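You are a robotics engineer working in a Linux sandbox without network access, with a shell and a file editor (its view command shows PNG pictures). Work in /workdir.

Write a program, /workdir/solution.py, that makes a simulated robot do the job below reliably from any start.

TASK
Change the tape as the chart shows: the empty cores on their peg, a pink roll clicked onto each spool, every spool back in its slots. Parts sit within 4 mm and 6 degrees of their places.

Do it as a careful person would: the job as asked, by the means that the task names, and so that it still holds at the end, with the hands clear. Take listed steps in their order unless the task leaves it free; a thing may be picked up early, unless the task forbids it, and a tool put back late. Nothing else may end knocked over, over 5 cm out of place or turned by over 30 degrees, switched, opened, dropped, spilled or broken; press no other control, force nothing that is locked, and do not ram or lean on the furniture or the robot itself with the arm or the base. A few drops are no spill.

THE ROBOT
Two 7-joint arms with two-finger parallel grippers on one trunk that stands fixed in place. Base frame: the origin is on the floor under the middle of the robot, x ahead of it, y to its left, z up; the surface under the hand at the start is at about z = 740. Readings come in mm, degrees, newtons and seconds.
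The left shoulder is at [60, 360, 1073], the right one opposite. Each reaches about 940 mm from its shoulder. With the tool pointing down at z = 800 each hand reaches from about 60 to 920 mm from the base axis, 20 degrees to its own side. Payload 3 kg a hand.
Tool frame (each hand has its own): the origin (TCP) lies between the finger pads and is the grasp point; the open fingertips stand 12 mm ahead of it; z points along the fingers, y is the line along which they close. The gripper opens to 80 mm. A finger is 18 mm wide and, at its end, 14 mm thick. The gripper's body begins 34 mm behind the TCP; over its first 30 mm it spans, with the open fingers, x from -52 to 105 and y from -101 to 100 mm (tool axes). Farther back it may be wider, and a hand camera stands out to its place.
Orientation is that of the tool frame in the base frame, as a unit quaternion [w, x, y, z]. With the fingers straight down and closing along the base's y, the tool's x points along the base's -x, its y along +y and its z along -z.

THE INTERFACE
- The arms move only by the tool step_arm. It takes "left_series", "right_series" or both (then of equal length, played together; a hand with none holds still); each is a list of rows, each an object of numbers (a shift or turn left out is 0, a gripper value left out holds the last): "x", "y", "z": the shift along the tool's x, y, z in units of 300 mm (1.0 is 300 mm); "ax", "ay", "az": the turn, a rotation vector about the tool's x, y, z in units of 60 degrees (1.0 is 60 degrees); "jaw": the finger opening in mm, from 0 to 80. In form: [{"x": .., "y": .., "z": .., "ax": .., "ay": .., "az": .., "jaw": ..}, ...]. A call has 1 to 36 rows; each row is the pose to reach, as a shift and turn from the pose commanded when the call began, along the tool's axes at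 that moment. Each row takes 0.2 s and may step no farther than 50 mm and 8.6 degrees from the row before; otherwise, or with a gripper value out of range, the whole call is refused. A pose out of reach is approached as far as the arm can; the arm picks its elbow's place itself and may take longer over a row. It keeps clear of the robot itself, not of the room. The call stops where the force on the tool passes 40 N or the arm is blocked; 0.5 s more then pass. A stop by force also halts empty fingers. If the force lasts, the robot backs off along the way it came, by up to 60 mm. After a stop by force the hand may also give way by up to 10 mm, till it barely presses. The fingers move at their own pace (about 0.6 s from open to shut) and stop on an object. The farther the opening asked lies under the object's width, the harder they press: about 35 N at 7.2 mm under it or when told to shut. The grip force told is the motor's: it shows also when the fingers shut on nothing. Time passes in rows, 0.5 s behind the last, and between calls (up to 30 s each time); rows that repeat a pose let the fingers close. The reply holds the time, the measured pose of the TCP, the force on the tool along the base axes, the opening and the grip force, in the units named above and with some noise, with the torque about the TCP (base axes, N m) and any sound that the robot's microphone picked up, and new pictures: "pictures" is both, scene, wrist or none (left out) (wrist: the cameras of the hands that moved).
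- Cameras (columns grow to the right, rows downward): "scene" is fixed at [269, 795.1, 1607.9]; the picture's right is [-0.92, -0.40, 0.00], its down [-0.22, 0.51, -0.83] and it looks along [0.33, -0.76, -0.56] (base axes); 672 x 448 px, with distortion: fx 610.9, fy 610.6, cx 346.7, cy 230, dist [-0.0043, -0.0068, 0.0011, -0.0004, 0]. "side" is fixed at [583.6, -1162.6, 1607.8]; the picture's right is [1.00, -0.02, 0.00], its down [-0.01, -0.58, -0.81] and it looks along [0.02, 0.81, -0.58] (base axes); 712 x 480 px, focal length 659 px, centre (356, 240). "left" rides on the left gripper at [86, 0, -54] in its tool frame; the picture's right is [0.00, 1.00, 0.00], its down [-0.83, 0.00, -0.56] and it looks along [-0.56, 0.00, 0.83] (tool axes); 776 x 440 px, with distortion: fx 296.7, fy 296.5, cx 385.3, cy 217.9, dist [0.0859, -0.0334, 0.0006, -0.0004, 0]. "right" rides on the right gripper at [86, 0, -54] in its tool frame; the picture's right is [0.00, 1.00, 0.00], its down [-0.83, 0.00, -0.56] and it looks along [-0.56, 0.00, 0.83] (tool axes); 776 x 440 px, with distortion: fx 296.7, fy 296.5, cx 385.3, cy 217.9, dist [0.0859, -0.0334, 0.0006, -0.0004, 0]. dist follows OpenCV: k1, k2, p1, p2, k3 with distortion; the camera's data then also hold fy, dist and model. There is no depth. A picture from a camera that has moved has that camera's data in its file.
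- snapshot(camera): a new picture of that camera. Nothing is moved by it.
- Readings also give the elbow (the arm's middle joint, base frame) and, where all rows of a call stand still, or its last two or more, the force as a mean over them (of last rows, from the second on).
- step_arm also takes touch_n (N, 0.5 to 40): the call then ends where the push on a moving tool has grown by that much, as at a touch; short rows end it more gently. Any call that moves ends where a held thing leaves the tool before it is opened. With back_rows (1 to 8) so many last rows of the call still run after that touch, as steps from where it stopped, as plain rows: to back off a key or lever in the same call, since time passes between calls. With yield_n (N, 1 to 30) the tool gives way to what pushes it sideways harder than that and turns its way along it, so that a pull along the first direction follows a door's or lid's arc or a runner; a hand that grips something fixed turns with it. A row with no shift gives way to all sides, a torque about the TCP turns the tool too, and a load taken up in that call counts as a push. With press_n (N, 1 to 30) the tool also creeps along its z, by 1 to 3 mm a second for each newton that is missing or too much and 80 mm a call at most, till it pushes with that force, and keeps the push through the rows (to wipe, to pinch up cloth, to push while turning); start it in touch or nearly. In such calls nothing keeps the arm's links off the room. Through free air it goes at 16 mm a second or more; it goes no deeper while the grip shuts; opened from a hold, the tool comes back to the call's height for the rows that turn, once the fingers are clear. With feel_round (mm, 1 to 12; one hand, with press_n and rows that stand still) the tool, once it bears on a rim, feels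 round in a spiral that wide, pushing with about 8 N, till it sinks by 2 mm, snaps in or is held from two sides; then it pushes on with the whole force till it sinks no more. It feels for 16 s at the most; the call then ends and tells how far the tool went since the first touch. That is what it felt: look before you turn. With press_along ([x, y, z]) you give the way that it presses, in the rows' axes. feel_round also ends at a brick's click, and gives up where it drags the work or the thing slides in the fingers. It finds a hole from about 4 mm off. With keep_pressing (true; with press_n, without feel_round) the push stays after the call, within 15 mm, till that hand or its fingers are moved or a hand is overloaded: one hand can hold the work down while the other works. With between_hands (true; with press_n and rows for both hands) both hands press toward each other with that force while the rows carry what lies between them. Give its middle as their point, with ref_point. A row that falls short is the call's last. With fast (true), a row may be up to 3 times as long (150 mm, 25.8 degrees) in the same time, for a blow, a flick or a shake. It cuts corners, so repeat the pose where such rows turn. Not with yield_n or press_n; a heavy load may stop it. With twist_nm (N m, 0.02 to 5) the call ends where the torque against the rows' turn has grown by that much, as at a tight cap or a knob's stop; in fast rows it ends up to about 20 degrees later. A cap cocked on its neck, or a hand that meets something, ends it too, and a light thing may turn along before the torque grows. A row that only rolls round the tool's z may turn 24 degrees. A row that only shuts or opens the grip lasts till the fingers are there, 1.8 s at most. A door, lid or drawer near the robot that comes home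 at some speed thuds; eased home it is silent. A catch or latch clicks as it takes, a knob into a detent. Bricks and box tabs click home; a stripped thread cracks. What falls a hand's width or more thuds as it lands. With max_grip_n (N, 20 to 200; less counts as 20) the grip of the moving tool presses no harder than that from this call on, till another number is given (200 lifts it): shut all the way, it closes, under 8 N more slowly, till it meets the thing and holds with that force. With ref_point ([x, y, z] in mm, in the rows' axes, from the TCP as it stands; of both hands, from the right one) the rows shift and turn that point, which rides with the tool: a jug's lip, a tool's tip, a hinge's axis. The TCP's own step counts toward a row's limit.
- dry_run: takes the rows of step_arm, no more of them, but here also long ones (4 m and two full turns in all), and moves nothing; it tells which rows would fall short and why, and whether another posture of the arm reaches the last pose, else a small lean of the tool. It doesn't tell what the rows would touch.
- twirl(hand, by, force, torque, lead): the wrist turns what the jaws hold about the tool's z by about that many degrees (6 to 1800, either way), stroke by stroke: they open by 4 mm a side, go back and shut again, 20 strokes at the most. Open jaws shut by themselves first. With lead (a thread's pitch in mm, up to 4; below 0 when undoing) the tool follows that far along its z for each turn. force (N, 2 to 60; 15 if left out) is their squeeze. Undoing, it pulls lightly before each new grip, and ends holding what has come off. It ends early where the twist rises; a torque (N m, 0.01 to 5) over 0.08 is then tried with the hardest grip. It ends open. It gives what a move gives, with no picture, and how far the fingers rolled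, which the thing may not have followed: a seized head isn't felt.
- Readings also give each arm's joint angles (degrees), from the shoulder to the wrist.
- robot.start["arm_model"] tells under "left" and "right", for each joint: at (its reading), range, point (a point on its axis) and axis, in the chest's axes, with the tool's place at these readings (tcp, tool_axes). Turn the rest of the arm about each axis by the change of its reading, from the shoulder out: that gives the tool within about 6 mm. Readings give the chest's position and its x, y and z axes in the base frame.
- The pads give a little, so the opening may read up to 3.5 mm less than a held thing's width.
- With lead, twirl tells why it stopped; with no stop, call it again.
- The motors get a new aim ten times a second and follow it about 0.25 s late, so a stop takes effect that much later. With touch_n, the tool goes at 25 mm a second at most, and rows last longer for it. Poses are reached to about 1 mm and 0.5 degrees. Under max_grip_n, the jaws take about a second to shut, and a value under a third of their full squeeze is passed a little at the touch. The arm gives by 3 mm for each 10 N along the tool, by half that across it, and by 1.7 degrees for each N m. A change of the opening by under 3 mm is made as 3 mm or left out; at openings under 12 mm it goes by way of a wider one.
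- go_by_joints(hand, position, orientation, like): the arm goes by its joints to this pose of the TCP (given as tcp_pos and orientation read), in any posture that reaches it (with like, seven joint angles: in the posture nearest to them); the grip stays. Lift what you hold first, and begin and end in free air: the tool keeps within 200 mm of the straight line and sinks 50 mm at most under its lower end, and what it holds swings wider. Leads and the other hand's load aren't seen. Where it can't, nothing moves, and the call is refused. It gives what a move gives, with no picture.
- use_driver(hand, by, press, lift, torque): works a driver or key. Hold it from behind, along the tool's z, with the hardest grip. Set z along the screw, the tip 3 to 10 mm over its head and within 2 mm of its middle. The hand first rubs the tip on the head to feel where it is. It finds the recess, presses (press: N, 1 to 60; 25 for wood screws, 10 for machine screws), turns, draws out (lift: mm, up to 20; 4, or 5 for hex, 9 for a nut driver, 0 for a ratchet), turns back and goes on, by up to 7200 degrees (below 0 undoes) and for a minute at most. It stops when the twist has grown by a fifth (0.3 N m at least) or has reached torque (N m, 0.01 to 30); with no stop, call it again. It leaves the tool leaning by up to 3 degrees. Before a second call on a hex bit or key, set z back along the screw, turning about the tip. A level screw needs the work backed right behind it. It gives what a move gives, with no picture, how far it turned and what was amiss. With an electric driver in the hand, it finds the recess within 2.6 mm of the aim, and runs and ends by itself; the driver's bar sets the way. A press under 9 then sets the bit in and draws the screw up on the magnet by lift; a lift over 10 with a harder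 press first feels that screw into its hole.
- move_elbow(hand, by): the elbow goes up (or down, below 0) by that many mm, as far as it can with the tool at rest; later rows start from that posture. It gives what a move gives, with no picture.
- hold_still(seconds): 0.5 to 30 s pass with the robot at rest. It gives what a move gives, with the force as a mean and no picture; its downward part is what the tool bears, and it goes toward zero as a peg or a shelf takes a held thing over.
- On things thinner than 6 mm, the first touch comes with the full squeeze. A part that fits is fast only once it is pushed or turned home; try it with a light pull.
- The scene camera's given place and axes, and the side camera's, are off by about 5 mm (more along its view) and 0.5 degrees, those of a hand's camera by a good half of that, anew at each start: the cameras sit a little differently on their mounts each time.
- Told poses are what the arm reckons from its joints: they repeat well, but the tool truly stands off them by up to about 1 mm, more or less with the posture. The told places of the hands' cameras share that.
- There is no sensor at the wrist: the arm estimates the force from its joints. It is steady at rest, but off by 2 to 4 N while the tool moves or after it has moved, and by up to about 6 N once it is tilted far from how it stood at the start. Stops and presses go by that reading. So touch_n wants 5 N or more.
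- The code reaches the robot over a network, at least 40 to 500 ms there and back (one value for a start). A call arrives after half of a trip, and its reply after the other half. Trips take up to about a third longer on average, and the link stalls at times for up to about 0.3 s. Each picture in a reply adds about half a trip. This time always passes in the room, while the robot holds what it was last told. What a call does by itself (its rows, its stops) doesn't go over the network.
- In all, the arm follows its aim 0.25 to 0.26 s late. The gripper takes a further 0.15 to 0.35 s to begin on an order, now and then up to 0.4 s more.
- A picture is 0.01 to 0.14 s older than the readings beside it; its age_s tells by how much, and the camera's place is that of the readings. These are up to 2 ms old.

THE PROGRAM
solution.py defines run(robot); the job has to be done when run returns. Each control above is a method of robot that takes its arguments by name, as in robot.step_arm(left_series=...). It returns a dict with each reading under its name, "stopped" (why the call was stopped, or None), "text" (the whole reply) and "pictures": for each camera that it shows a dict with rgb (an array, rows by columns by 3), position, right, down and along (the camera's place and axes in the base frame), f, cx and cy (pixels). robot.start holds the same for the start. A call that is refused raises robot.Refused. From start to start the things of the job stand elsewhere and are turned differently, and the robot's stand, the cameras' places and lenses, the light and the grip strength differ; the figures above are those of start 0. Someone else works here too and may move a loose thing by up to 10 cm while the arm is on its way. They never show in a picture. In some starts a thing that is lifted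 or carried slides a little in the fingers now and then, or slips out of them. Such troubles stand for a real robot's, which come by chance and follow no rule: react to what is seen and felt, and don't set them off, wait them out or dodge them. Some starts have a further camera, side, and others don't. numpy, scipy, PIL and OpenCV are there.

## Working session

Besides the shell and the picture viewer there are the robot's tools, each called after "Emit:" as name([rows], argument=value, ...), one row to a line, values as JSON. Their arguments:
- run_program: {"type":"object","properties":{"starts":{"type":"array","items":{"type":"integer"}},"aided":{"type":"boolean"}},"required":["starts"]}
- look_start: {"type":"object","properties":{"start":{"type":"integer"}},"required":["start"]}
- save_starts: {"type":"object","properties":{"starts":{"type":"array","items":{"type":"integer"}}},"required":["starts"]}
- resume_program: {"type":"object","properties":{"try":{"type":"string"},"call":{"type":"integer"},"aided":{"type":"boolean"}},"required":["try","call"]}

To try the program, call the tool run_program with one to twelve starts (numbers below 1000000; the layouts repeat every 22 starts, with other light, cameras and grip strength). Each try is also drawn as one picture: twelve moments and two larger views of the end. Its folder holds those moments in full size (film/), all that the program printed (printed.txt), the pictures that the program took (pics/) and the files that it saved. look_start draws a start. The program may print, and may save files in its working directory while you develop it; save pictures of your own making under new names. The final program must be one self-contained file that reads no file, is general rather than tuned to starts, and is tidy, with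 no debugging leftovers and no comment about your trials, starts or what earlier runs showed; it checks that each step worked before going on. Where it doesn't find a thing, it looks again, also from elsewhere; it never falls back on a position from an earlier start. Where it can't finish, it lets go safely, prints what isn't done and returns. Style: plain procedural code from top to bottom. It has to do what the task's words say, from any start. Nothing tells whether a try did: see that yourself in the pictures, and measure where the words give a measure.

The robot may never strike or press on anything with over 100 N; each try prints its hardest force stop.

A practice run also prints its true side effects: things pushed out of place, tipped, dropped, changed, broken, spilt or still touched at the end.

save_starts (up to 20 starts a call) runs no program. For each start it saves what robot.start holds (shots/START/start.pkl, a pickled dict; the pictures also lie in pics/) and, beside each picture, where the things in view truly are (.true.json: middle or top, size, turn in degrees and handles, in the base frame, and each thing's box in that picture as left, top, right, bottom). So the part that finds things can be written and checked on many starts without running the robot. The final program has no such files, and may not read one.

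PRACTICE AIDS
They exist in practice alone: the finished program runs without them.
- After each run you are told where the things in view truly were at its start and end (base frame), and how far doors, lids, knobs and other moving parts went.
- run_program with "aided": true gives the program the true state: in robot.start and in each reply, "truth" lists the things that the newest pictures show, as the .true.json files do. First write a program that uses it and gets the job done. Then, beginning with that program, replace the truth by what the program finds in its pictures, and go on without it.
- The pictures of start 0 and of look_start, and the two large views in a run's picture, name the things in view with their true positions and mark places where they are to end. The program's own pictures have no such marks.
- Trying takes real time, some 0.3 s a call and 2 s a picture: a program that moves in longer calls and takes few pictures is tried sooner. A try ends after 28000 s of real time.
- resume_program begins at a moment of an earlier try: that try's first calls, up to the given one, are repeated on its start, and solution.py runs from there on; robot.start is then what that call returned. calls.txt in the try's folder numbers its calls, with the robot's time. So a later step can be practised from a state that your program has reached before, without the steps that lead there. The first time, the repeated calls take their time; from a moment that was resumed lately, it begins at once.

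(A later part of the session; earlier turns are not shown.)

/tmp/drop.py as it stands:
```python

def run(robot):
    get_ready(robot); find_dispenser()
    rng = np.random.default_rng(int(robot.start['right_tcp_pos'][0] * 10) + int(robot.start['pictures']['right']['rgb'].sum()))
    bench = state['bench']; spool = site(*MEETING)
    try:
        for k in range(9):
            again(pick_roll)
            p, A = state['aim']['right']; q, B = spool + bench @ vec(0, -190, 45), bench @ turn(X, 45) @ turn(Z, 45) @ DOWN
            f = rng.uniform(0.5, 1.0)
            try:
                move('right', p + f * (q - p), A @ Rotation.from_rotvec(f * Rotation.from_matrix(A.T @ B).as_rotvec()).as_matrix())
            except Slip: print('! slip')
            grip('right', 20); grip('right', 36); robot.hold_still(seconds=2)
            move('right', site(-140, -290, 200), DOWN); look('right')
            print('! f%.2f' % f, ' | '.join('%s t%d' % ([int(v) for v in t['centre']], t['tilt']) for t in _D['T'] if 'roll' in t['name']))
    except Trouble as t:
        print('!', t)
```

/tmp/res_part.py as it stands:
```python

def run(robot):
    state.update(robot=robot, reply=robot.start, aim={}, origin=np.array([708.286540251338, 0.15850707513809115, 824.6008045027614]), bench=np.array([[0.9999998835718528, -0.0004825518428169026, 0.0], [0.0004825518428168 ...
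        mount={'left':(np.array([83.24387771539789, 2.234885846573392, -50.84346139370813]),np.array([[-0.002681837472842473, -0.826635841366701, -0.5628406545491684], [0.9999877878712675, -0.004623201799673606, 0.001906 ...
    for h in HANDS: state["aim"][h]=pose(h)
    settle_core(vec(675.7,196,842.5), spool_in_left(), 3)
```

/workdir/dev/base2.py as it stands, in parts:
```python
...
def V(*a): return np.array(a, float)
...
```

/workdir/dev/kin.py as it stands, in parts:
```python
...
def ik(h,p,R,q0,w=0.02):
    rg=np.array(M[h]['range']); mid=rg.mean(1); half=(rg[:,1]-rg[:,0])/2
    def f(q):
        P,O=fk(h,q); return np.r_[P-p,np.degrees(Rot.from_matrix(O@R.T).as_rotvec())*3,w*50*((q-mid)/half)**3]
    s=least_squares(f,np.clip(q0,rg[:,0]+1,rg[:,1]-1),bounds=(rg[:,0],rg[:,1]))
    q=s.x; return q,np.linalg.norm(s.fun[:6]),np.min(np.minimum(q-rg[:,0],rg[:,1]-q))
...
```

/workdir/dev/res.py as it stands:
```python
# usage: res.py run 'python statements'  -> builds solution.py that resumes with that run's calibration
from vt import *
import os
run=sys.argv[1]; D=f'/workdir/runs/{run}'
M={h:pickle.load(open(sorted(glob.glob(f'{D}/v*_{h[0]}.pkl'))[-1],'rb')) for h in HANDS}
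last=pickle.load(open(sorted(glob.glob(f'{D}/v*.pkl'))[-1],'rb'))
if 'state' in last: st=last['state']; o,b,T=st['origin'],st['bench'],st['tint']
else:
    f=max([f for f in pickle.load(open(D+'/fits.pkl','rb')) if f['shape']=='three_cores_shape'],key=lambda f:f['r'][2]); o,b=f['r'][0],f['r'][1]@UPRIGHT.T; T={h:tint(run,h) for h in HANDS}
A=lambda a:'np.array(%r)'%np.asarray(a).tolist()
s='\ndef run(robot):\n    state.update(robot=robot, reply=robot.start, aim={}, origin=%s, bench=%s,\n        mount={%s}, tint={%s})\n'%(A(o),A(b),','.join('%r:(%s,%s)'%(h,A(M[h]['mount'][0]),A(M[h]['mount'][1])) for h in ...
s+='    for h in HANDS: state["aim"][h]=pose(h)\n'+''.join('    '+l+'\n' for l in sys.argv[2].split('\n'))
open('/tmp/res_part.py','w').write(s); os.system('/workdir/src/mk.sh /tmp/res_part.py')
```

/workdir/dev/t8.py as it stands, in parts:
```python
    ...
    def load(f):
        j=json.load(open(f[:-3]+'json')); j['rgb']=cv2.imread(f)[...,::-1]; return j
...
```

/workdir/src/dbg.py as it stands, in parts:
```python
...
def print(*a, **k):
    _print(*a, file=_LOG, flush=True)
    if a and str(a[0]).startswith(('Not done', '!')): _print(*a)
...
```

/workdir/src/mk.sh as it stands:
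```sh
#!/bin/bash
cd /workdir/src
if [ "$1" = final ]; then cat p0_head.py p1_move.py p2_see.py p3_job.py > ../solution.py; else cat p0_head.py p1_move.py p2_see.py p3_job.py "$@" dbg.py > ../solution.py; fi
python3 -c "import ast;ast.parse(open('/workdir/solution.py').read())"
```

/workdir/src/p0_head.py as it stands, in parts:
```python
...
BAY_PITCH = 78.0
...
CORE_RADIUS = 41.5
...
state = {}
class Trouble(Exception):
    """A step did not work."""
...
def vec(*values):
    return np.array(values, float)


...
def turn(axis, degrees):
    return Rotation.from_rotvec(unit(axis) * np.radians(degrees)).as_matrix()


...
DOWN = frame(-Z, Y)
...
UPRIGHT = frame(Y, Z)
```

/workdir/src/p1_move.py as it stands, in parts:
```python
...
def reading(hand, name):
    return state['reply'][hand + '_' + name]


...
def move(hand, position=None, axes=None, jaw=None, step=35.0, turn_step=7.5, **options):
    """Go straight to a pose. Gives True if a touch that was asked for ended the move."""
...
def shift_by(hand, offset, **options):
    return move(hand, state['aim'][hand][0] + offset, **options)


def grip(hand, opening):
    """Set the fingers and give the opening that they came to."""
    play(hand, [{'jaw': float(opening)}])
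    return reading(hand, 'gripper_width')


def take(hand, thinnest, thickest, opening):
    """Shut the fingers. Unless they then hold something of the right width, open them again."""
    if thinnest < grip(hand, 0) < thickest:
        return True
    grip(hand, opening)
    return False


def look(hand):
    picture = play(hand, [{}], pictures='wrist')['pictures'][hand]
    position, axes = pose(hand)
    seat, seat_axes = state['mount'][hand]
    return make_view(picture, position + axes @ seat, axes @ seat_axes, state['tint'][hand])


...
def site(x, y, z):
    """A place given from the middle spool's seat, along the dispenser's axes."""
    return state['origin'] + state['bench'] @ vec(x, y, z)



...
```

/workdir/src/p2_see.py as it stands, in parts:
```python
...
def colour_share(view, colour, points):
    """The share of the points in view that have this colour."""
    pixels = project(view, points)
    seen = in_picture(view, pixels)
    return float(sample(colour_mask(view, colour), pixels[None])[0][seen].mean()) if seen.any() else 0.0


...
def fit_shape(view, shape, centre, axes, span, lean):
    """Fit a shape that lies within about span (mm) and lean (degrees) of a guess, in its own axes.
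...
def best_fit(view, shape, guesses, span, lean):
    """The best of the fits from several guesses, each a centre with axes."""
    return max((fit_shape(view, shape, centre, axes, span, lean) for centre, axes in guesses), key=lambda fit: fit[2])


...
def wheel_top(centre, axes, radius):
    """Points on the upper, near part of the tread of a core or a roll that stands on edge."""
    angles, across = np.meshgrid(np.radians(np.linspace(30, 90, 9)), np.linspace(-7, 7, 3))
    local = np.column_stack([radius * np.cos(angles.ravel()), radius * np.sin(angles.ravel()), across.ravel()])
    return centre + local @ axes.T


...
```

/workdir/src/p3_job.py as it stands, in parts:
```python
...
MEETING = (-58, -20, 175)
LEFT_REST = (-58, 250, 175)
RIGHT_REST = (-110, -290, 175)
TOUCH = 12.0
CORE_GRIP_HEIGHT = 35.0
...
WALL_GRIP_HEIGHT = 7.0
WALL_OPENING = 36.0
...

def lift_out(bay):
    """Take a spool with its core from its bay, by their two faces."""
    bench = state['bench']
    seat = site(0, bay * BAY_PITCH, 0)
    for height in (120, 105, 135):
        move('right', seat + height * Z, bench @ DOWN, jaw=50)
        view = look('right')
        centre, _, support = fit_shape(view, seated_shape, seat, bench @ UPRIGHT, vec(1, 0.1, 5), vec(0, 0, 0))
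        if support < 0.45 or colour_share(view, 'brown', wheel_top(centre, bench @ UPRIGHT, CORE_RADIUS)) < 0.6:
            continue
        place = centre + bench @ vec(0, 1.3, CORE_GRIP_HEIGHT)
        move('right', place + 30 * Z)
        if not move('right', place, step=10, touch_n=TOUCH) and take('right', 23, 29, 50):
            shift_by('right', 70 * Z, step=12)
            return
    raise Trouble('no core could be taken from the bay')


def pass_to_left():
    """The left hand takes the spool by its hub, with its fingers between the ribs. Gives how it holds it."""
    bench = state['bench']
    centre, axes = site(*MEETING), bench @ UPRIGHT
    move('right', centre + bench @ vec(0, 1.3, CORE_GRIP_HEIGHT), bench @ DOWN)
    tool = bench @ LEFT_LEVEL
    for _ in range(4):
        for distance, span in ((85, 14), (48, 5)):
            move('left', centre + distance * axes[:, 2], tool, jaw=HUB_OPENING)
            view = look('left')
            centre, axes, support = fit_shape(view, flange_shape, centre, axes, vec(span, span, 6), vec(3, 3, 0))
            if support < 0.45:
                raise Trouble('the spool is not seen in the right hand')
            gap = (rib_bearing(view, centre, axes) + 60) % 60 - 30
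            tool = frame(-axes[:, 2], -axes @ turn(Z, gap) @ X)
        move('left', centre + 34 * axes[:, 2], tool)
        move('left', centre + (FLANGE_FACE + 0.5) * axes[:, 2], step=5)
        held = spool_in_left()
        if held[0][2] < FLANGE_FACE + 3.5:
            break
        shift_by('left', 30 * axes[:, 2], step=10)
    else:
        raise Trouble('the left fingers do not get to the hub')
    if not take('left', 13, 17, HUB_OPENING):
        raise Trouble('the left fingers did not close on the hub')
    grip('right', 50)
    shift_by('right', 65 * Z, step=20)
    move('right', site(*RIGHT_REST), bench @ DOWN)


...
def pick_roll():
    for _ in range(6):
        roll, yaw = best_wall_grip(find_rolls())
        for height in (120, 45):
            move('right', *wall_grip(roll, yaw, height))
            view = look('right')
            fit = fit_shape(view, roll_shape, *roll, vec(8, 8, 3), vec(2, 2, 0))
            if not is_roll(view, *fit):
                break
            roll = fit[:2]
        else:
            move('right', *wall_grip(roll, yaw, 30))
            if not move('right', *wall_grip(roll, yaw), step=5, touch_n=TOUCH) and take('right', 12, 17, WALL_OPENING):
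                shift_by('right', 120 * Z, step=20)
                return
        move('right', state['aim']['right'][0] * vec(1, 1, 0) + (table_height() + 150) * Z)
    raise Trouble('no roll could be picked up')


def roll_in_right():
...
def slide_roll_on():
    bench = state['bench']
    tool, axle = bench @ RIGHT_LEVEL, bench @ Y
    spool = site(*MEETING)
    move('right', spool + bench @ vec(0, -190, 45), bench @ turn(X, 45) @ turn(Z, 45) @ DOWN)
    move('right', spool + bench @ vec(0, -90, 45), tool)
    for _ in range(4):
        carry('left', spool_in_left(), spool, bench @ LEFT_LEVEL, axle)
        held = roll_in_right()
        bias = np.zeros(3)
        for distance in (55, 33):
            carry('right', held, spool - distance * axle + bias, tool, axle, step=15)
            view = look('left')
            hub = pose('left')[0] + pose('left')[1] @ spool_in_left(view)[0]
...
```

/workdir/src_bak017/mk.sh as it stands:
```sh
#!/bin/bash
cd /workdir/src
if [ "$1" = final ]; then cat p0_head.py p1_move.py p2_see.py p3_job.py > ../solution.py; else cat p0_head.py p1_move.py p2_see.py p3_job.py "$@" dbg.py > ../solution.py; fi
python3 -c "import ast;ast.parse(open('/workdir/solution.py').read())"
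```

Emit:
run_program(starts=[101,103,105], aided=true)

```text
start 101: the program ran to its end; ended at 187 s after 101 calls; force stops 0; side effects: td new0 was dropped, not set down; td new2 was dropped, not set down; td new1 was dropped, not set down; picture: runs/020_start101/film.png
truly, at the start (base frame, mm): tape spool middle [708.0, 78.0, 825.0], turned 155.0 degrees; empty core middle [708.0, 78.0, 824.0], turned 108.0 degrees; tape spool middle [708.0, 0.0, 825.0], turned 155.0 degrees; empty core middle [708.0, 0.0, 824.0], turned 108.0 degrees; tape spool middle [708.0, -78.0, 825.0], turned 156.0 degrees; empty core middle [708.0, -78.0, 824.0], turned 108.0 degrees; pink tape roll middle [603.0, -211.0, 752.0], turned -83.0 degrees; pink tape roll middle [768.0, -286.0, 752.0], turned 90.0 degrees; pink tape roll middle [619.0, -350.0, 752.0], turned -94.0 degrees; wide tape dispenser middle [676.0, 61.0, 797.0], turned -90.0 degrees; bucket lid middle [753.0, -706.0, 1038.0], turned 0.0 degrees; coupler ring middle [656.0, 360.0, 748.0], turned -90.0 degrees
truly, at the end (base frame, mm): tape spool middle [708.0, 78.0, 825.0], turned -180.0 degrees; empty core middle [708.0, 78.0, 824.0], turned 180.0 degrees; tape spool middle [708.0, 0.0, 825.0], turned -180.0 degrees; empty core middle [708.0, 0.0, 824.0], turned 180.0 degrees; tape spool middle [708.0, -78.0, 825.0], turned -180.0 degrees; empty core middle [708.0, -78.0, 824.0], turned 180.0 degrees; pink tape roll middle [561.0, -153.0, 789.0], turned 72.0 degrees; pink tape roll middle [643.0, -156.0, 790.0], turned 33.0 degrees; pink tape roll middle [789.0, -132.0, 792.0], turned 82.0 degrees; coupler ring middle [656.0, 360.0, 748.0], turned -90.0 degrees; gold icing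 tip middle [756.0, 375.0, 767.0], turned -90.0 degrees; coupler ring middle [656.0, 420.0, 748.0], turned -90.0 degrees; wide tape dispenser middle [676.0, 62.0, 797.0], turned -90.0 degrees; silver icing tip middle [756.0, 425.0, 767.0], turned -90.0 degrees; nozzle stand middle [756.0, 425.0, 751.0], turned -90.0 degrees; coupler ring middle [656.0, 480.0, 748.0], turned -90.0 degrees
! f0.88 [603, -211, 752] t0 | [768, -286, 752] t0 | [789, -132, 792] t71
! f0.86 [672, -274, 752] t180 | [774, -289, 752] t0 | [789, -132, 792] t71
! f0.67 [629, -243, 752] t180 | [774, -289, 752] t0 | [789, -132, 792] t71
! f0.61 [583, -147, 792] t118 | [774, -289, 752] t0 | [789, -132, 792] t71
! f0.66 [561, -153, 789] t126 | [643, -156, 790] t58 | [789, -132, 792] t71
! no pink roll is found on the table

start 103: the program ran to its end; ended at 262 s after 144 calls; force stops 0; side effects: td new0 on the floor; td new1 on the floor; td new1 was dropped, not set down; td new2 was dropped, not set down; td new0 was dropped, not set down; picture: runs/020_start103/film.png
truly, at the start (base frame, mm): tape spool middle [708.0, 78.0, 825.0], turned 155.0 degrees; empty core middle [708.0, 78.0, 824.0], turned 108.0 degrees; tape spool middle [708.0, 0.0, 825.0], turned 155.0 degrees; empty core middle [708.0, 0.0, 824.0], turned 108.0 degrees; tape spool middle [708.0, -78.0, 825.0], turned 156.0 degrees; empty core middle [708.0, -78.0, 824.0], turned 108.0 degrees; pink tape roll middle [606.0, -216.0, 752.0], turned -90.0 degrees; pink tape roll middle [800.0, -219.0, 752.0], turned -94.0 degrees; pink tape roll middle [780.0, -345.0, 752.0], turned -1.0 degrees; wide tape dispenser middle [676.0, 61.0, 797.0], turned -90.0 degrees; coupler ring middle [656.0, 360.0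, 748.0], turned -90.0 degrees; gold icing tip middle [756.0, 375.0, 767.0], turned -90.0 degrees; tape chart middle [966.0, 115.0, 873.0], turned -92.0 degrees; bucket lid middle [753.0, -706.0, 1038.0], turned 0.0 degrees; coupler ring middle [656.0, 420.0, 748.0], turned -90.0 degrees; silver icing tip middle [756.0, 425.0, 767.0], turned -90.0 degrees
truly, at the end (base frame, mm): tape spool middle [709.0, 78.0, 825.0], turned -180.0 degrees; empty core middle [709.0, 78.0, 824.0], turned 180.0 degrees; tape spool middle [709.0, 0.0, 825.0], turned -180.0 degrees; empty core middle [709.0, 0.0, 824.0], turned 180.0 degrees; tape spool middle [709.0, -78.0, 825.0], turned -180.0 degrees; empty core middle [709.0, -78.0, 824.0], turned 180.0 degrees; pink tape roll middle [474.0, -376.0, 12.0], turned 155.0 degrees; pink tape roll middle [214.0, -251.0, 12.0], turned -150.0 degrees; pink tape roll middle [560.0, -366.0, 792.0], turned 97.0 degrees; coupler ring middle [656.0, 360.0, 748.0], turned -90.0 degrees; gold icing tip middle [756.0, 375.0, 767.0], turned -90.0 degrees; coupler ring middle [656.0, 420.0, 748.0], turned -90.0 degrees; silver icing tip middle [756.0, 425.0, 767.0], turned -90.0 degrees; wide tape dispenser middle [676.0, 62.0, 797.0], turned -90.0 degrees; nozzle stand middle [756.0, 425.0, 751.0], turned -90.0 degrees; coupler ring middle [656.0, 480.0, 748.0], turned -90.0 degrees
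! f0.67 [606, -216, 752] t0 | [800, -219, 752] t0 | [668, -184, 768] t18
! f0.78 [606, -216, 752] t0 | [801, -220, 752] t0 | [730, -150, 793] t72
! f0.94 [704, -258, 752] t180 | [801, -220, 752] t0 | [730, -150, 793] t72
! f0.94 [644, -201, 752] t180 | [801, -220, 752] t0 | [731, -150, 792] t69
! f0.60 [474, -376, 12] t0 | [801, -220, 752] t0 | [731, -150, 792] t69
! f0.95 [474, -376, 12] t0 | [568, -228, 752] t180 | [691, -210, 752] t180
! f0.79 [474, -376, 12] t0 | [214, -251, 12] t180 | [691, -210, 752] t180
! f0.66 [474, -376, 12] t0 | [214, -251, 12] t180 | [560, -366, 792] t90
! no pink roll is found on the table

start 105: the program ran to its end; ended at 231 s after 101 calls; force stops 0; side effects: td new2 on the floor; td new0 is still touched; td new2 was dropped, not set down; td new1 was dropped, not set down; picture: runs/020_start105/film.png
truly, at the start (base frame, mm): tape spool middle [708.0, 78.0, 825.0], turned 155.0 degrees; empty core middle [708.0, 78.0, 824.0], turned 108.0 degrees; tape spool middle [708.0, 0.0, 825.0], turned 155.0 degrees; empty core middle [708.0, 0.0, 824.0], turned 108.0 degrees; tape spool middle [708.0, -78.0, 825.0], turned 156.0 degrees; empty core middle [708.0, -78.0, 824.0], turned 108.0 degrees; pink tape roll middle [591.0, -211.0, 752.0], turned -82.0 degrees; pink tape roll middle [733.0, -213.0, 752.0], turned -107.0 degrees; pink tape roll middle [659.0, -363.0, 752.0], turned -95.0 degrees; coupler ring middle [656.0, 360.0, 748.0], turned -90.0 degrees; wide tape dispenser middle [676.0, 61.0, 797.0], turned -90.0 degrees; gold icing tip middle [756.0, 375.0, 767.0], turned -90.0 degrees; coupler ring middle [656.0, 420.0, 748.0], turned -90.0 degrees; silver icing tip middle [756.0, 425.0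, 767.0], turned -90.0 degrees; nozzle stand middle [756.0, 425.0, 751.0], turned -90.0 degrees; coupler ring middle [656.0, 480.0, 748.0], turned -90.0 degrees
truly, at the end (base frame, mm): tape spool middle [708.0, 78.0, 825.0], turned 180.0 degrees; empty core middle [708.0, 78.0, 824.0], turned 177.0 degrees; tape spool middle [708.0, 0.0, 825.0], turned 180.0 degrees; empty core middle [708.0, 0.0, 824.0], turned 177.0 degrees; tape spool middle [708.0, -78.0, 825.0], turned 180.0 degrees; empty core middle [708.0, -78.0, 824.0], turned 177.0 degrees; pink tape roll middle [177.0, -72.0, 86.0], turned -79.0 degrees; pink tape roll middle [673.0, -145.0, 791.0], turned -174.0 degrees; pink tape roll middle [379.0, -1567.0, 52.0], turned 82.0 degrees; coupler ring middle [656.0, 360.0, 748.0], turned -90.0 degrees; gold icing tip middle [756.0, 375.0, 767.0], turned -90.0 degrees; coupler ring middle [656.0, 420.0, 748.0], turned -90.0 degrees; wide tape dispenser middle [676.0, 61.0, 797.0], turned -90.0 degrees; silver icing tip middle [756.0, 425.0, 767.0], turned -90.0 degrees; nozzle stand middle [756.0, 425.0, 751.0], turned -90.0 degrees; coupler ring middle [656.0, 480.0, 748.0], turned -90.0 degrees
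! f0.56 [177, -72, 86] t144 | [733, -213, 752] t0 | [659, -363, 752] t0
! f0.72 [177, -72, 86] t144 | [735, -215, 752] t0 | [724, -223, 776] t180
! f0.56 [177, -72, 86] t144 | [735, -215, 752] t0 | [379, -1567, 52] t90
! f0.89 [177, -72, 86] t144 | [673, -145, 791] t63 | [379, -1567, 52] t90
! no pink roll is found on the table
```

```bash
cd /workdir/dev; python3 res.py 019_start101 'print("!", pose("right")[0], reading("right","gripper_width"), reading("right","gripper_force"))
h=roll_in_right(); print("!", h, angle_between(h[1],Z), reading("right","gripper_width"), reading("right","wrist_force"), reading("right","moment"))'
```

```text
(no output)
```

Emit:
resume_program(try="018_start101", call=222, aided=true)

```text
start 101: the program ran to its end; ended at 337 s after 1 calls; force stops 0; side effects: td hub0 is still touched; td new1 is still touched; picture: runs/021_start101/film.png
truly, at the start (base frame, mm): tape spool middle [708.0, 78.0, 825.0], turned 155.0 degrees; empty core middle [708.0, 78.0, 824.0], turned 108.0 degrees; tape spool middle [708.0, 0.0, 825.0], turned 155.0 degrees; empty core middle [708.0, 0.0, 824.0], turned 108.0 degrees; tape spool middle [708.0, -78.0, 825.0], turned 156.0 degrees; empty core middle [708.0, -78.0, 824.0], turned 108.0 degrees; pink tape roll middle [603.0, -211.0, 752.0], turned -83.0 degrees; pink tape roll middle [768.0, -286.0, 752.0], turned 90.0 degrees; pink tape roll middle [619.0, -350.0, 752.0], turned -94.0 degrees; wide tape dispenser middle [676.0, 61.0, 797.0], turned -90.0 degrees; bucket lid middle [753.0, -706.0, 1038.0], turned 0.0 degrees; coupler ring middle [656.0, 360.0, 748.0], turned -90.0 degrees
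truly, at the end (base frame, mm): tape spool middle [649.0, -20.0, 1000.0], turned -7.0 degrees; empty core middle [676.0, 192.0, 814.0], turned 90.0 degrees; tape spool middle [707.0, -1.0, 825.0], turned 0.0 degrees; empty core middle [679.0, 196.0, 790.0], turned 89.0 degrees; tape spool middle [707.0, -79.0, 825.0], turned 0.0 degrees; empty core middle [676.0, 197.0, 766.0], turned 93.0 degrees; pink tape roll middle [707.0, -1.0, 825.0], turned 180.0 degrees; pink tape roll middle [767.0, -285.0, 872.0], turned 90.0 degrees; pink tape roll middle [707.0, -79.0, 825.0], turned 180.0 degrees; wide tape dispenser middle [676.0, 62.0, 797.0], turned -90.0 degrees; tape chart middle [927.0, 19.0, 873.0], turned -93.0 degrees; red bucket middle [753.0, -706.0, 888.0], turned 0.0 degrees; coupler ring middle [656.0, 360.0, 748.0], turned -90.0 degrees; bucket lid middle [753.0, -706.0, 1038.0], turned 0.0 degrees
! [ 722.4 -284.9  878.9] 14.6 35.8
! (array([ -0.7, -44.7,   7.2]), array([0., 0., 1.])) 0.5334998482312242 14.6 [-0.2, -0.3, -0.6] [-0.04, -0.11, -0.12]
```

```bash
cd /workdir; python3 - <<'E'
import glob,re,numpy as np
for d in sorted(glob.glob('runs/01[79]*')):
    L=open(d+'/log.txt').read().split('\n'); o=[]
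    for i,l in enumerate(L):
        if ' look ' in l and '/roll_in_right' in l:
            m=re.search(r'moved \[(.*?)\] lean \[(.*?)\] sup (\S+)',L[i+1]); o.append('%s/%s/%s'%(','.join(m[1].split()),','.join(m[2].split()),m[3]))
    w=[re.search(r' w (\S+)',L[i-1])[1]+'>'+re.search(r' w (\S+)',l)[1] for i,l in enumerate(L) if 'lift_out/shift_by' in l and 'left the' not in l]
    print(d[5:],' | '.join(o),w)
E
grep -h "slide_roll_on/move" runs/019_start101/log.txt | head -3 | cut -c1-150;  grep -h "pick_roll/shift" runs/019_start101/log.txt | head -3 | cut -c1-150
```

```text
017_start11 1.,0.3,0.5/0.1,-0.2/0.87 | 1.2,0.4,0.5/-0.2,-0.1/0.84 | 0.1,-0.2,0.5/-0.1,-0.1/0.87 ['25.5>25.5', '25.5>25.5', '25.5>25.5']
017_start12 1.5,0.3,0.4/-0.1,0.2/0.91 | 0.7,0.2,0.4/0.,0.1/0.89 | 0.6,-0.4,0.5/0.1,0.1/0.91 ['25.8>25.5', '25.8>25.8', '25.6>25.8']
017_start13 0.5,0.6,0.6/0.4,0.1/0.80 | 0.7,0.4,0.5/0.4,0.3/0.81 | 0.5,0.6,0.4/0.4,-0.1/0.76 ['25.6>25.6', '25.6>25.6', '25.6>25.6']
017_start14 0.4,6.6,0.7/0.5,0.1/0.84 | 0.4,0.1,0.6/0.3,-0./0.88 | 0.5,-0.,0.7/0.4,0./0.86 ['25.8>25.8', '25.8>25.8', '25.8>25.8']
017_start15 0.6,-0.7,0.5/0.2,0.2/0.85 | 0.3,-0.6,0.5/0.3,0.2/0.87 | 1.1,-0.5,0.5/0.4,0.1/0.82 ['25.5>25.5', '25.5>25.5', '25.5>25.5']
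017_start16 0.5,6.,0.8/0.2,0./0.81 | 0.4,-0.1,0.6/0.5,-0.1/0.87 | 0.2,0.5,0.8/0.3,-0.2/0.81 ['25.5>25.5', '25.5>25.5', '25.5>25.5']
017_start6 1.5,0.6,0.4/0.,0.2/0.83 | 0.7,0.3,0.4/0.2,0.2/0.81 | 0.8,0.2,0.7/-0.2,0.3/0.79 ['25.7>25.7', '25.4>25.4', '25.4>25.4']
017_start7 0.5,0.2,0.4/0.2,-0.1/0.86 | 0.4,-0.3,0.4/0.5,0.2/0.85 | 0.3,0.1,0.5/0.5,0.1/0.86 ['25.7>25.5', '25.7>25.7', '25.7>25.7']
019_start101 0.7,-0.2,0.5/0.3,0.3/0.90 | 0.7,-0.,0.3/0.3,0.3/0.88 | 0.7,-0.3,0.5/0.3,0.4/0.89 ['25.5>24.2', '25.5>25.5', '25.5>25.5']
#69 110 r fetch_roll/slide_roll_on/move [ 650.4 -209.5 1044.5] F [-0.7, 0.2, -1.4] w 14.0 q [-16, 13, 21, 112, 48, 62, -67] 
#70 112 r fetch_roll/slide_roll_on/move [ 649.7 -110.  1044.9] F [-1.4, 1.5, -1.0] w 14.0 q [-20, 27, 28, 112, 85, 78, -46] 
#153 235 r fetch_roll/slide_roll_on/move [ 650.4 -209.6 1044.2] F [-0.2, 0.6, -2.1] w 14.6 q [-23, 14, 28, 113, 46, 61, -66] 
#68 107 r pick_roll/shift_by/move [ 648.3 -377.8  879.2] F [0.2, 0.7, -2.3] w 14.0 q [-10, 22, 8, 119, -5, 39, -88] 
#152 233 r pick_roll/shift_by/move [ 722.8 -285.1  878.7] F [-0.6, 1.1, -1.2] w 14.6 q [-6, 34, 14, 100, -11, 47, -77] 
#236 356 r pick_roll/shift_by/move [ 557.6 -210.2  878.3] F [-0.2, 0.5, -0.9] w 14.3 q [-8, 15, 24, 133, -11, 34, -66] 
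```

```bash
cd /workdir/src; python3 - <<'E'
def rep(a,b,n=1):
    global s
    assert s.count(a)==n,(a,s.count(a))
    s=s.replace(a,b)
s=open('p3_job.py').read()
i=s.index('def lift_out(bay):'); j=s.index('def pass_to_left():')
s=s[:i]+'''def core_in_bay(view, seat):
    """The centre of the core that hangs in a bay, in its slots or beside them, or None."""
    upright = state['bench'] @ UPRIGHT
    centre, axes, support = fit_shape(view, seated_shape, seat, upright, vec(1, 0.1, 5), vec(0, 0, 0))
    if support < 0.6:
        guesses = [(seat + upright @ vec(along, up, 0), upright) for along in (-20, 0, 20) for up in (3, 13)]
        centre, axes, support = max((centre, axes, support), best_fit(view, seated_shape, guesses, vec(10, 4, 5), vec(5, 5, 0)),
                                    key=lambda fit: fit[2])
    return centre if support > 0.45 and colour_share(view, 'brown', wheel_top(centre, axes, CORE_RADIUS)) > 0.6 else None


def lift_out(bay):
    """Take a spool with its core from its bay by their two faces. If they sink in the fingers, take them anew."""
    bench = state['bench']
    seat = site(0, bay * BAY_PITCH, 0)
    for height in (120, 105, 135, 120, 105):
        move('right', seat + height * Z, bench @ DOWN, jaw=50)
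        centre = core_in_bay(look('right'), seat)
        if centre is None:
            continue
        place = centre + bench @ vec(0, 1.3, CORE_GRIP_HEIGHT)
        move('right', place + 30 * Z)
        if not move('right', place, step=10, touch_n=TOUCH) and take('right', 23, 29, 50):
            width = reading('right', 'gripper_width')
            shift_by('right', 70 * Z, step=12)
            if reading('right', 'gripper_width') > width - 0.8:
                return
            move('right', place, step=4, touch_n=TOUCH)
            grip('right', 50)
    raise Trouble('no core could be taken from the bay')


'''+s[j:]
rep('''                shift_by('right', 120 * Z, step=20)
                return
''','''                shift_by('right', 60 * Z, step=12)
                if roll_in_right()[0][2] < WALL_GRIP_HEIGHT + 8:
                    return
                shift_by('right', -60 * Z, step=4, touch_n=TOUCH)
                grip('right', WALL_OPENING)
''')
rep('''    move('right', spool + bench @ vec(0, -190, 45), bench @ turn(X, 45) @ turn(Z, 45) @ DOWN)
''','''    move('right', site(*TURNING), bench @ DOWN)
''')
rep('''LEFT_REST = (-58, 250, 175)
''','''TURNING = (-58, -230, 150)
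LEFT_REST = (-58, 250, 175)
''')
open('p3_job.py','w').write(s)
s=open('/tmp/drop.py').read()
rep("spool + bench @ vec(0, -190, 45), bench @ turn(X, 45) @ turn(Z, 45) @ DOWN","site(*TURNING), bench @ DOWN")
rep("uniform(0.5, 1.0)","uniform(0.3, 1.0)")
open('/tmp/drop.py','w').write(s)
E
./mk.sh /tmp/drop.py; cat /workdir/dev/kin.py | head -40
```

```text
import pickle, numpy as np
from scipy.spatial.transform import Rotation as Rot
from scipy.optimize import least_squares
from base2 import V,unit,turn,frame,DOWN,X,Y,Z
M=pickle.load(open('/workdir/shots/0/start.pkl','rb'))['arm_model']
def fk(h,q,full=False):
    m=M[h]; R=np.eye(3); t=np.zeros(3); pts=[];ax=[]
    for a,p,q0,qi in zip(m['axis'],m['point'],m['at'],q):
        a=unit(a);p=np.array(p); pts.append(R@p+t+V(0,0,1073)); ax.append(R@a)
        Ri=Rot.from_rotvec(a*np.radians(qi-q0)).as_matrix()
        t=R@(p-Ri@p)+t; R=R@Ri
    P=R@np.array(m['tcp'])+t+V(0,0,1073); O=R@np.array(m['tool_axes']).T
    return (P,O,np.array(pts),np.array(ax)) if full else (P,O)
def ik(h,p,R,q0,w=0.02):
    rg=np.array(M[h]['range']); mid=rg.mean(1); half=(rg[:,1]-rg[:,0])/2
    def f(q):
        P,O=fk(h,q); return np.r_[P-p,np.degrees(Rot.from_matrix(O@R.T).as_rotvec())*3,w*50*((q-mid)/half)**3]
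    s=least_squares(f,np.clip(q0,rg[:,0]+1,rg[:,1]-1),bounds=(rg[:,0],rg[:,1]))
    q=s.x; return q,np.linalg.norm(s.fun[:6]),np.min(np.minimum(q-rg[:,0],rg[:,1]-q))
if __name__=='__main__':
    for py in (196,146):
      for psi in (0,10,20,30,45,60):
        for pitch in (0,15):
            d=turn(Z,psi)@turn(Y,pitch)@X; up=turn(Z,psi)@turn(Y,pitch)@Z
            R=frame(d,up); p=V(670,py,875)-38*d
            for q0 in ([10,32,28,98,42,35,31],[60,60,-40,90,120,0,20],[20,60,40,110,0,0,45]):
                q,e,m=ik('right',p,R,np.array(q0,float))
                print(py,psi,pitch,q.round(),'err %.1f margin %.0f'%(e,m),fk('right',q,True)[2][3].round())
```

Emit:
run_program(starts=[101,103,105], aided=true)

```text
start 101: the program ran to its end; ended at 299 s after 161 calls; force stops 0; side effects: td new2 was dropped, not set down; td new0 was dropped, not set down; picture: runs/022_start101/film.png
truly, at the start (base frame, mm): tape spool middle [708.0, 78.0, 825.0], turned 155.0 degrees; empty core middle [708.0, 78.0, 824.0], turned 108.0 degrees; tape spool middle [708.0, 0.0, 825.0], turned 155.0 degrees; empty core middle [708.0, 0.0, 824.0], turned 108.0 degrees; tape spool middle [708.0, -78.0, 825.0], turned 156.0 degrees; empty core middle [708.0, -78.0, 824.0], turned 108.0 degrees; pink tape roll middle [603.0, -211.0, 752.0], turned -83.0 degrees; pink tape roll middle [768.0, -286.0, 752.0], turned 90.0 degrees; pink tape roll middle [619.0, -350.0, 752.0], turned -94.0 degrees; wide tape dispenser middle [676.0, 61.0, 797.0], turned -90.0 degrees; bucket lid middle [753.0, -706.0, 1038.0], turned 0.0 degrees; coupler ring middle [656.0, 360.0, 748.0], turned -90.0 degrees
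truly, at the end (base frame, mm): tape spool middle [708.0, 78.0, 825.0], turned 155.0 degrees; empty core middle [708.0, 78.0, 824.0], turned 108.0 degrees; tape spool middle [708.0, 0.0, 825.0], turned 155.0 degrees; empty core middle [708.0, 0.0, 824.0], turned 108.0 degrees; tape spool middle [708.0, -78.0, 825.0], turned 156.0 degrees; empty core middle [708.0, -78.0, 824.0], turned 108.0 degrees; pink tape roll middle [658.0, -288.0, 776.0], turned 126.0 degrees; pink tape roll middle [777.0, -287.0, 752.0], turned 90.0 degrees; pink tape roll middle [664.0, -288.0, 752.0], turned -43.0 degrees; coupler ring middle [656.0, 360.0, 748.0], turned -90.0 degrees; gold icing tip middle [756.0, 375.0, 767.0], turned -90.0 degrees; coupler ring middle [656.0, 420.0, 748.0], turned -90.0 degrees; silver icing tip middle [756.0, 425.0, 767.0], turned -90.0 degrees; wide tape dispenser middle [676.0, 61.0, 797.0], turned -90.0 degrees; nozzle stand middle [756.0, 425.0, 751.0], turned -90.0 degrees; coupler ring middle [656.0, 480.0, 748.0], turned -90.0 degrees
! f0.83 [603, -211, 752] t0 | [768, -286, 752] t0 | [651, -295, 765] t14
! f0.81 [602, -210, 752] t0 | [768, -286, 752] t0 | [644, -278, 766] t17
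! f0.54 [602, -210, 752] t0 | [770, -286, 752] t0 | [664, -277, 765] t15
! f0.45 [602, -209, 752] t0 | [774, -286, 752] t0 | [666, -281, 765] t15
! f0.52 [598, -206, 752] t0 | [775, -287, 752] t0 | [670, -283, 752] t0
! f0.42 [598, -206, 752] t0 | [777, -287, 752] t0 | [664, -286, 752] t0
! f0.40 [629, -242, 770] t21 | [777, -287, 752] t0 | [664, -286, 752] t0
! f0.89 [649, -283, 776] t0 | [777, -287, 752] t0 | [664, -288, 752] t0
! f0.46 [658, -288, 776] t0 | [777, -287, 752] t0 | [664, -288, 752] t0

start 103: the program ran to its end; ended at 255 s after 161 calls; force stops 0; side effects: td new0 was dropped, not set down; picture: runs/022_start103/film.png
truly, at the start (base frame, mm): tape spool middle [708.0, 78.0, 825.0], turned 155.0 degrees; empty core middle [708.0, 78.0, 824.0], turned 108.0 degrees; tape spool middle [708.0, 0.0, 825.0], turned 155.0 degrees; empty core middle [708.0, 0.0, 824.0], turned 108.0 degrees; tape spool middle [708.0, -78.0, 825.0], turned 156.0 degrees; empty core middle [708.0, -78.0, 824.0], turned 108.0 degrees; pink tape roll middle [606.0, -216.0, 752.0], turned -90.0 degrees; pink tape roll middle [800.0, -219.0, 752.0], turned -94.0 degrees; pink tape roll middle [780.0, -345.0, 752.0], turned -1.0 degrees; wide tape dispenser middle [676.0, 61.0, 797.0], turned -90.0 degrees; coupler ring middle [656.0, 360.0, 748.0], turned -90.0 degrees; gold icing tip middle [756.0, 375.0, 767.0], turned -90.0 degrees; tape chart middle [966.0, 115.0, 873.0], turned -92.0 degrees; bucket lid middle [753.0, -706.0, 1038.0], turned 0.0 degrees; coupler ring middle [656.0, 420.0, 748.0], turned -90.0 degrees; silver icing tip middle [756.0, 425.0, 767.0], turned -90.0 degrees
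truly, at the end (base frame, mm): tape spool middle [708.0, 78.0, 825.0], turned 155.0 degrees; empty core middle [708.0, 78.0, 824.0], turned 108.0 degrees; tape spool middle [708.0, 0.0, 825.0], turned 155.0 degrees; empty core middle [708.0, 0.0, 824.0], turned 108.0 degrees; tape spool middle [708.0, -78.0, 825.0], turned 156.0 degrees; empty core middle [708.0, -78.0, 824.0], turned 108.0 degrees; pink tape roll middle [661.0, -289.0, 752.0], turned 62.0 degrees; pink tape roll middle [800.0, -219.0, 752.0], turned -94.0 degrees; pink tape roll middle [780.0, -345.0, 752.0], turned -1.0 degrees; coupler ring middle [656.0, 360.0, 748.0], turned -90.0 degrees; gold icing tip middle [756.0, 375.0, 767.0], turned -90.0 degrees; coupler ring middle [656.0, 420.0, 748.0], turned -90.0 degrees; silver icing tip middle [756.0, 425.0, 767.0], turned -90.0 degrees; wide tape dispenser middle [676.0, 61.0, 797.0], turned -90.0 degrees; nozzle stand middle [756.0, 425.0, 751.0], turned -90.0 degrees; coupler ring middle [656.0, 480.0, 748.0], turned -90.0 degrees
! f0.54 [634, -252, 752] t0 | [800, -219, 752] t0 | [780, -345, 752] t0
! f0.69 [668, -285, 752] t0 | [800, -219, 752] t0 | [780, -345, 752] t0
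! f0.91 [657, -299, 752] t0 | [800, -219, 752] t0 | [780, -345, 752] t0
! f0.92 [659, -301, 752] t0 | [800, -219, 752] t0 | [780, -345, 752] t0
! f0.44 [661, -295, 752] t0 | [800, -219, 752] t0 | [780, -345, 752] t0
! f0.93 [653, -279, 752] t0 | [800, -219, 752] t0 | [780, -345, 752] t0
! f0.71 [638, -281, 752] t0 | [800, -219, 752] t0 | [780, -345, 752] t0
! f0.53 [656, -290, 752] t0 | [800, -219, 752] t0 | [780, -345, 752] t0
! f0.64 [661, -289, 752] t0 | [800, -219, 752] t0 | [780, -345, 752] t0

start 105: the program ran to its end; ended at 266 s after 134 calls; force stops 1, the hardest at 46 N; side effects: td new0 is still touched; td new2 was dropped, not set down; td new0 was dropped, not set down; picture: runs/022_start105/film.png
truly, at the start (base frame, mm): tape spool middle [708.0, 78.0, 825.0], turned 155.0 degrees; empty core middle [708.0, 78.0, 824.0], turned 108.0 degrees; tape spool middle [708.0, 0.0, 825.0], turned 155.0 degrees; empty core middle [708.0, 0.0, 824.0], turned 108.0 degrees; tape spool middle [708.0, -78.0, 825.0], turned 156.0 degrees; empty core middle [708.0, -78.0, 824.0], turned 108.0 degrees; pink tape roll middle [591.0, -211.0, 752.0], turned -82.0 degrees; pink tape roll middle [733.0, -213.0, 752.0], turned -107.0 degrees; pink tape roll middle [659.0, -363.0, 752.0], turned -95.0 degrees; coupler ring middle [656.0, 360.0, 748.0], turned -90.0 degrees; wide tape dispenser middle [676.0, 61.0, 797.0], turned -90.0 degrees; gold icing tip middle [756.0, 375.0, 767.0], turned -90.0 degrees; coupler ring middle [656.0, 420.0, 748.0], turned -90.0 degrees; silver icing tip middle [756.0, 425.0, 767.0], turned -90.0 degrees; nozzle stand middle [756.0, 425.0, 751.0], turned -90.0 degrees; coupler ring middle [656.0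, 480.0, 748.0], turned -90.0 degrees
truly, at the end (base frame, mm): tape spool middle [708.0, 78.0, 825.0], turned 155.0 degrees; empty core middle [708.0, 78.0, 824.0], turned 108.0 degrees; tape spool middle [708.0, 0.0, 825.0], turned 155.0 degrees; empty core middle [708.0, 0.0, 824.0], turned 108.0 degrees; tape spool middle [708.0, -78.0, 825.0], turned 156.0 degrees; empty core middle [708.0, -78.0, 824.0], turned 108.0 degrees; pink tape roll middle [630.0, -258.0, 776.0], turned -138.0 degrees; pink tape roll middle [716.0, -255.0, 778.0], turned -149.0 degrees; pink tape roll middle [659.0, -308.0, 752.0], turned -7.0 degrees; coupler ring middle [656.0, 360.0, 748.0], turned -90.0 degrees; gold icing tip middle [756.0, 375.0, 767.0], turned -90.0 degrees; coupler ring middle [656.0, 420.0, 748.0], turned -90.0 degrees; silver icing tip middle [756.0, 425.0, 767.0], turned -90.0 degrees; wide tape dispenser middle [676.0, 61.0, 797.0], turned -90.0 degrees; nozzle stand middle [756.0, 425.0, 751.0], turned -90.0 degrees; coupler ring middle [656.0, 480.0, 748.0], turned -90.0 degrees
! f0.38 [591, -211, 752] t0 | [733, -213, 752] t0 | [663, -338, 752] t0
! f0.61 [591, -211, 752] t0 | [733, -213, 752] t0 | [674, -324, 752] t0
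! f0.39 [591, -211, 752] t0 | [733, -213, 752] t0 | [665, -296, 752] t0
! f0.85 [591, -211, 752] t0 | [733, -213, 752] t0 | [659, -287, 764] t14
! f0.30 [588, -206, 752] t0 | [734, -213, 752] t0 | [659, -287, 752] t0
! f0.75 [641, -265, 776] t0 | [734, -213, 752] t0 | [659, -287, 752] t0
! f0.34 [633, -267, 771] t23 | [699, -267, 784] t44 | [659, -308, 752] t0
! the right hand was stopped: stopped in row 1 (right hand): the force on the tool passed its limit at 46 N (the readings are from after the stop); the commanded pose is now the measured one
```

```bash
cd /workdir; tail -22 runs/022_start105/log.txt | sed 's/ q \[[^]]*\]//' | cut -c1-190; grep -c "look" runs/022_start10[135]/log.txt; grep -h "stopped" runs/022_start10[13]/log.txt | cut -c1-200
```

```text
      fit roll_shape [ 660.  -307.9  751.5] moved [ 3.6 -1.3 -8.1] lean [7.2 4.1] sup 0.51 err [ 1.   0.1 -0.5]
      fit roll_shape [ 662.  -308.   762.3] moved [11.9 -4.7 -5.6] lean [ 1.4 -1. ] sup 0.34 err [ 3.   0.  10.3]
      fit roll_shape [ 658.7 -307.5  752.4] moved [ 12.   -2.3 -15.5] lean [-7.8  5.2] sup 0.41 err [-0.3  0.5  0.4]
      fit roll_shape [ 657.7 -308.9  752.2] moved [ 11.    0.2 -15.7] lean [ 0.2 -1.2] sup 0.43 err [-1.3 -0.9  0.2]
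      fit roll_shape [ 647.7 -305.8  763. ] moved [-2.4  5.2 -4.9] lean [ 2.9 -2.1] sup 0.33 err [-11.3   2.2  11. ]
      fit roll_shape [ 655.  -306.5  757.1] moved [  1.5   2.6 -10.9] lean [-10.7   5.7] sup 0.36 err [-4.   1.5  5.1]
      fit roll_shape [ 662.7 -308.   767.3] moved [ 9.2 -2.8 -0.7] lean [-6.3 -0.9] sup 0.39 err [ 3.7  0.  15.3]
      fit roll_shape [ 658.8 -307.   773.1] moved [13.1 -6.2 -3. ] lean [-4.3  4. ] sup 0.37 err [-0.2  1.  21.1]
      fit roll_shape [ 654.3 -305.6  762.4] moved [ 13.8  -1.8 -13.6] lean [-2.4  2.5] sup 0.37 err [-4.7  2.4 10.4]
      fit roll_shape [ 660.1 -308.   753.1] moved [ 19.6   1.8 -23. ] lean [-4.6 -4. ] sup 0.45 err [ 1.1 -0.   1.1]
      fit roll_shape [ 650.3 -305.7  762.5] moved [  4.6   7.1 -13.5] lean [1.6 3.3] sup 0.41 err [-8.7  2.3 10.5]
      fit roll_shape [ 652.  -305.3  764.5] moved [  1.    4.5 -11.6] lean [-6.6  1.7] sup 0.35 err [-7.   2.7 12.5]
      fit roll_shape [ 660.7 -307.8  772.3] moved [ 9.8 -4.  -3.7] lean [0.3 2.7] sup 0.30 err [ 1.7  0.2 20.3]
#123 260 r again/pick_roll/move [ 614.2 -307.6  870.2] F [-0.7, 1.2, 1.1] w 35.6 
#124 261 look v041_r again/pick_roll/look  
      fit roll_shape [ 659.  -307.2  751.3] moved [-1.3  0.9  0.6] lean [ 0.4 -0.3] sup 0.75 err [ 0.   0.8 -0.7]
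#125 263 r again/pick_roll/move [ 614.3 -307.5  799.7] F [-2.4, 1.5, 8.7] w 35.4 
#126 264 look v042_r again/pick_roll/look roll [630, -258, 776] t0 | roll [716, -255, 778] t33 
      fit roll_shape [ 658.7 -307.1  751.5] moved [-0.3  0.1  0.2] lean [0.3 0.1] sup 0.75 err [-0.3  0.9 -0.5]
#127 265 r again/pick_roll/move [ 616.2 -308.6  799.5] F [-2.1, -0.4, 5.2] w 35.4 ['stops so far: 1, the hardest at 46 N', 'stopped in row 1 (right hand): the force on the tool passed its li
! the right hand was stopped: stopped in row 1 (right hand): the force on the tool passed its limit at 46 N (the readings are from after the stop); the commanded pose is now the measured one
END
runs/022_start101/log.txt:49
runs/022_start103/log.txt:49
runs/022_start105/log.txt:42
```

```bash
cd /workdir; python3 - <<'E'
import json,glob
for s in range(24):
    T={}
    for f in glob.glob(f'shots/{s}/**/*.true.json',recursive=True):
        d=json.load(open(f))
        for t in (d if isinstance(d,list) else d.get('things',d)): T[t['name'],tuple(t['centre'])]=t
    ch=[(t['centre'],t['size'],t['yaw']) for (n,_),t in T.items() if 'chart' in n]
    ro=[[int(v) for v in t['centre'][:2]] for (n,_),t in T.items() if 'pink' in n]
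    ot=[(n,[int(v) for v in t['centre']]) for (n,_),t in T.items() if t['centre'][1]<-130 and t['centre'][1]>-650 and not any(k in n for k in ('pink','chart','spool','core'))]
    print(s,ch,ro,ot)
E
```

```text
0 [] [[607, -237], [764, -230], [589, -372]] []
1 [] [[584, -236], [791, -207], [759, -351]] []
2 [] [[627, -219], [786, -215], [723, -377]] []
3 [] [[616, -208], [746, -216], [733, -356]] []
4 [([951.0, 65.0, 873.0], [420.0, 193.0, 265.0], -98.0)] [[541, -226], [725, -224], [817, -378]] []
5 [] [[625, -223], [887, -262], [634, -378]] []
6 [] [[599, -308], [787, -214], [775, -351]] []
7 [] [[582, -215], [828, -288], [650, -360]] []
8 [([925.0, -80.0, 873.0], [420.0, 193.0, 265.0], -87.0)] [[612, -204], [739, -237], [587, -370]] []
9 [] [[614, -268], [758, -307], [614, -417]] []
10 [] [[582, -212], [779, -256], [590, -370]] []
11 [] [[600, -210], [824, -223], [711, -357]] []
12 [] [[619, -221], [757, -233], [605, -365]] []
13 [([927.0, 19.0, 873.0], [420.0, 193.0, 265.0], -93.0)] [[603, -211], [768, -286], [619, -350]] []
14 [([927.0, 55.0, 873.0], [420.0, 193.0, 265.0], -85.0)] [[644, -218], [837, -292], [687, -381]] []
15 [([966.0, 115.0, 873.0], [420.0, 193.0, 265.0], -92.0)] [[606, -216], [800, -219], [780, -345]] []
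16 [] [[626, -275], [769, -280], [603, -414]] []
17 [] [[591, -211], [733, -213], [659, -363]] []
18 [([964.0, 100.0, 873.0], [420.0, 193.0, 265.0], -74.0)] [[580, -219], [831, -281], [611, -360]] []
19 [([963.0, 103.0, 873.0], [420.0, 193.0, 265.0], -84.0)] [[593, -209], [836, -279], [649, -365]] []
20 [([958.0, 15.0, 873.0], [420.0, 193.0, 265.0], -79.0)] [[614, -233], [746, -216], [772, -379]] []
21 [] [[618, -228], [792, -216], [766, -369]] []
22 [] [[607, -237], [764, -230], [589, -372]] []
23 [] [[584, -236], [791, -207], [759, -351]] []
```

```bash
cd /workdir/dev; cat > t10.py <<'E'
from kin import *
for y in (-180,-260,-400):
  for z in (759,872):
    o=[]
    for x in (820,850,880,910,940):
        q,e,m=ik('right',V(x,y,z),turn(Z,90)@DOWN,np.array([-6,34,14,100,-11,47,-77.]),w=0.002); o.append('%d:e%.0f/q4 %.0f'%(x,e,q[3]))
    print(y,z,o)
E
python3 t10.py
```

```text
-180 759 ['820:e0/q4 53', '850:e7/q4 27', '880:e27/q4 27', '910:e48/q4 27', '940:e69/q4 27']
-180 872 ['820:e0/q4 58', '850:e2/q4 27', '880:e21/q4 27', '910:e40/q4 27', '940:e61/q4 27']
-260 759 ['820:e0/q4 61', '850:e0/q4 37', '880:e18/q4 27', '910:e39/q4 27', '940:e60/q4 27']
-260 872 ['820:e0/q4 66', '850:e0/q4 47', '880:e12/q4 27', '910:e32/q4 27', '940:e52/q4 27']
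-400 759 ['820:e0/q4 64', '850:e0/q4 44', '880:e14/q4 27', '910:e35/q4 27', '940:e56/q4 27']
-400 872 ['820:e0/q4 68', '850:e0/q4 51', '880:e9/q4 27', '910:e28/q4 27', '940:e49/q4 27']
```

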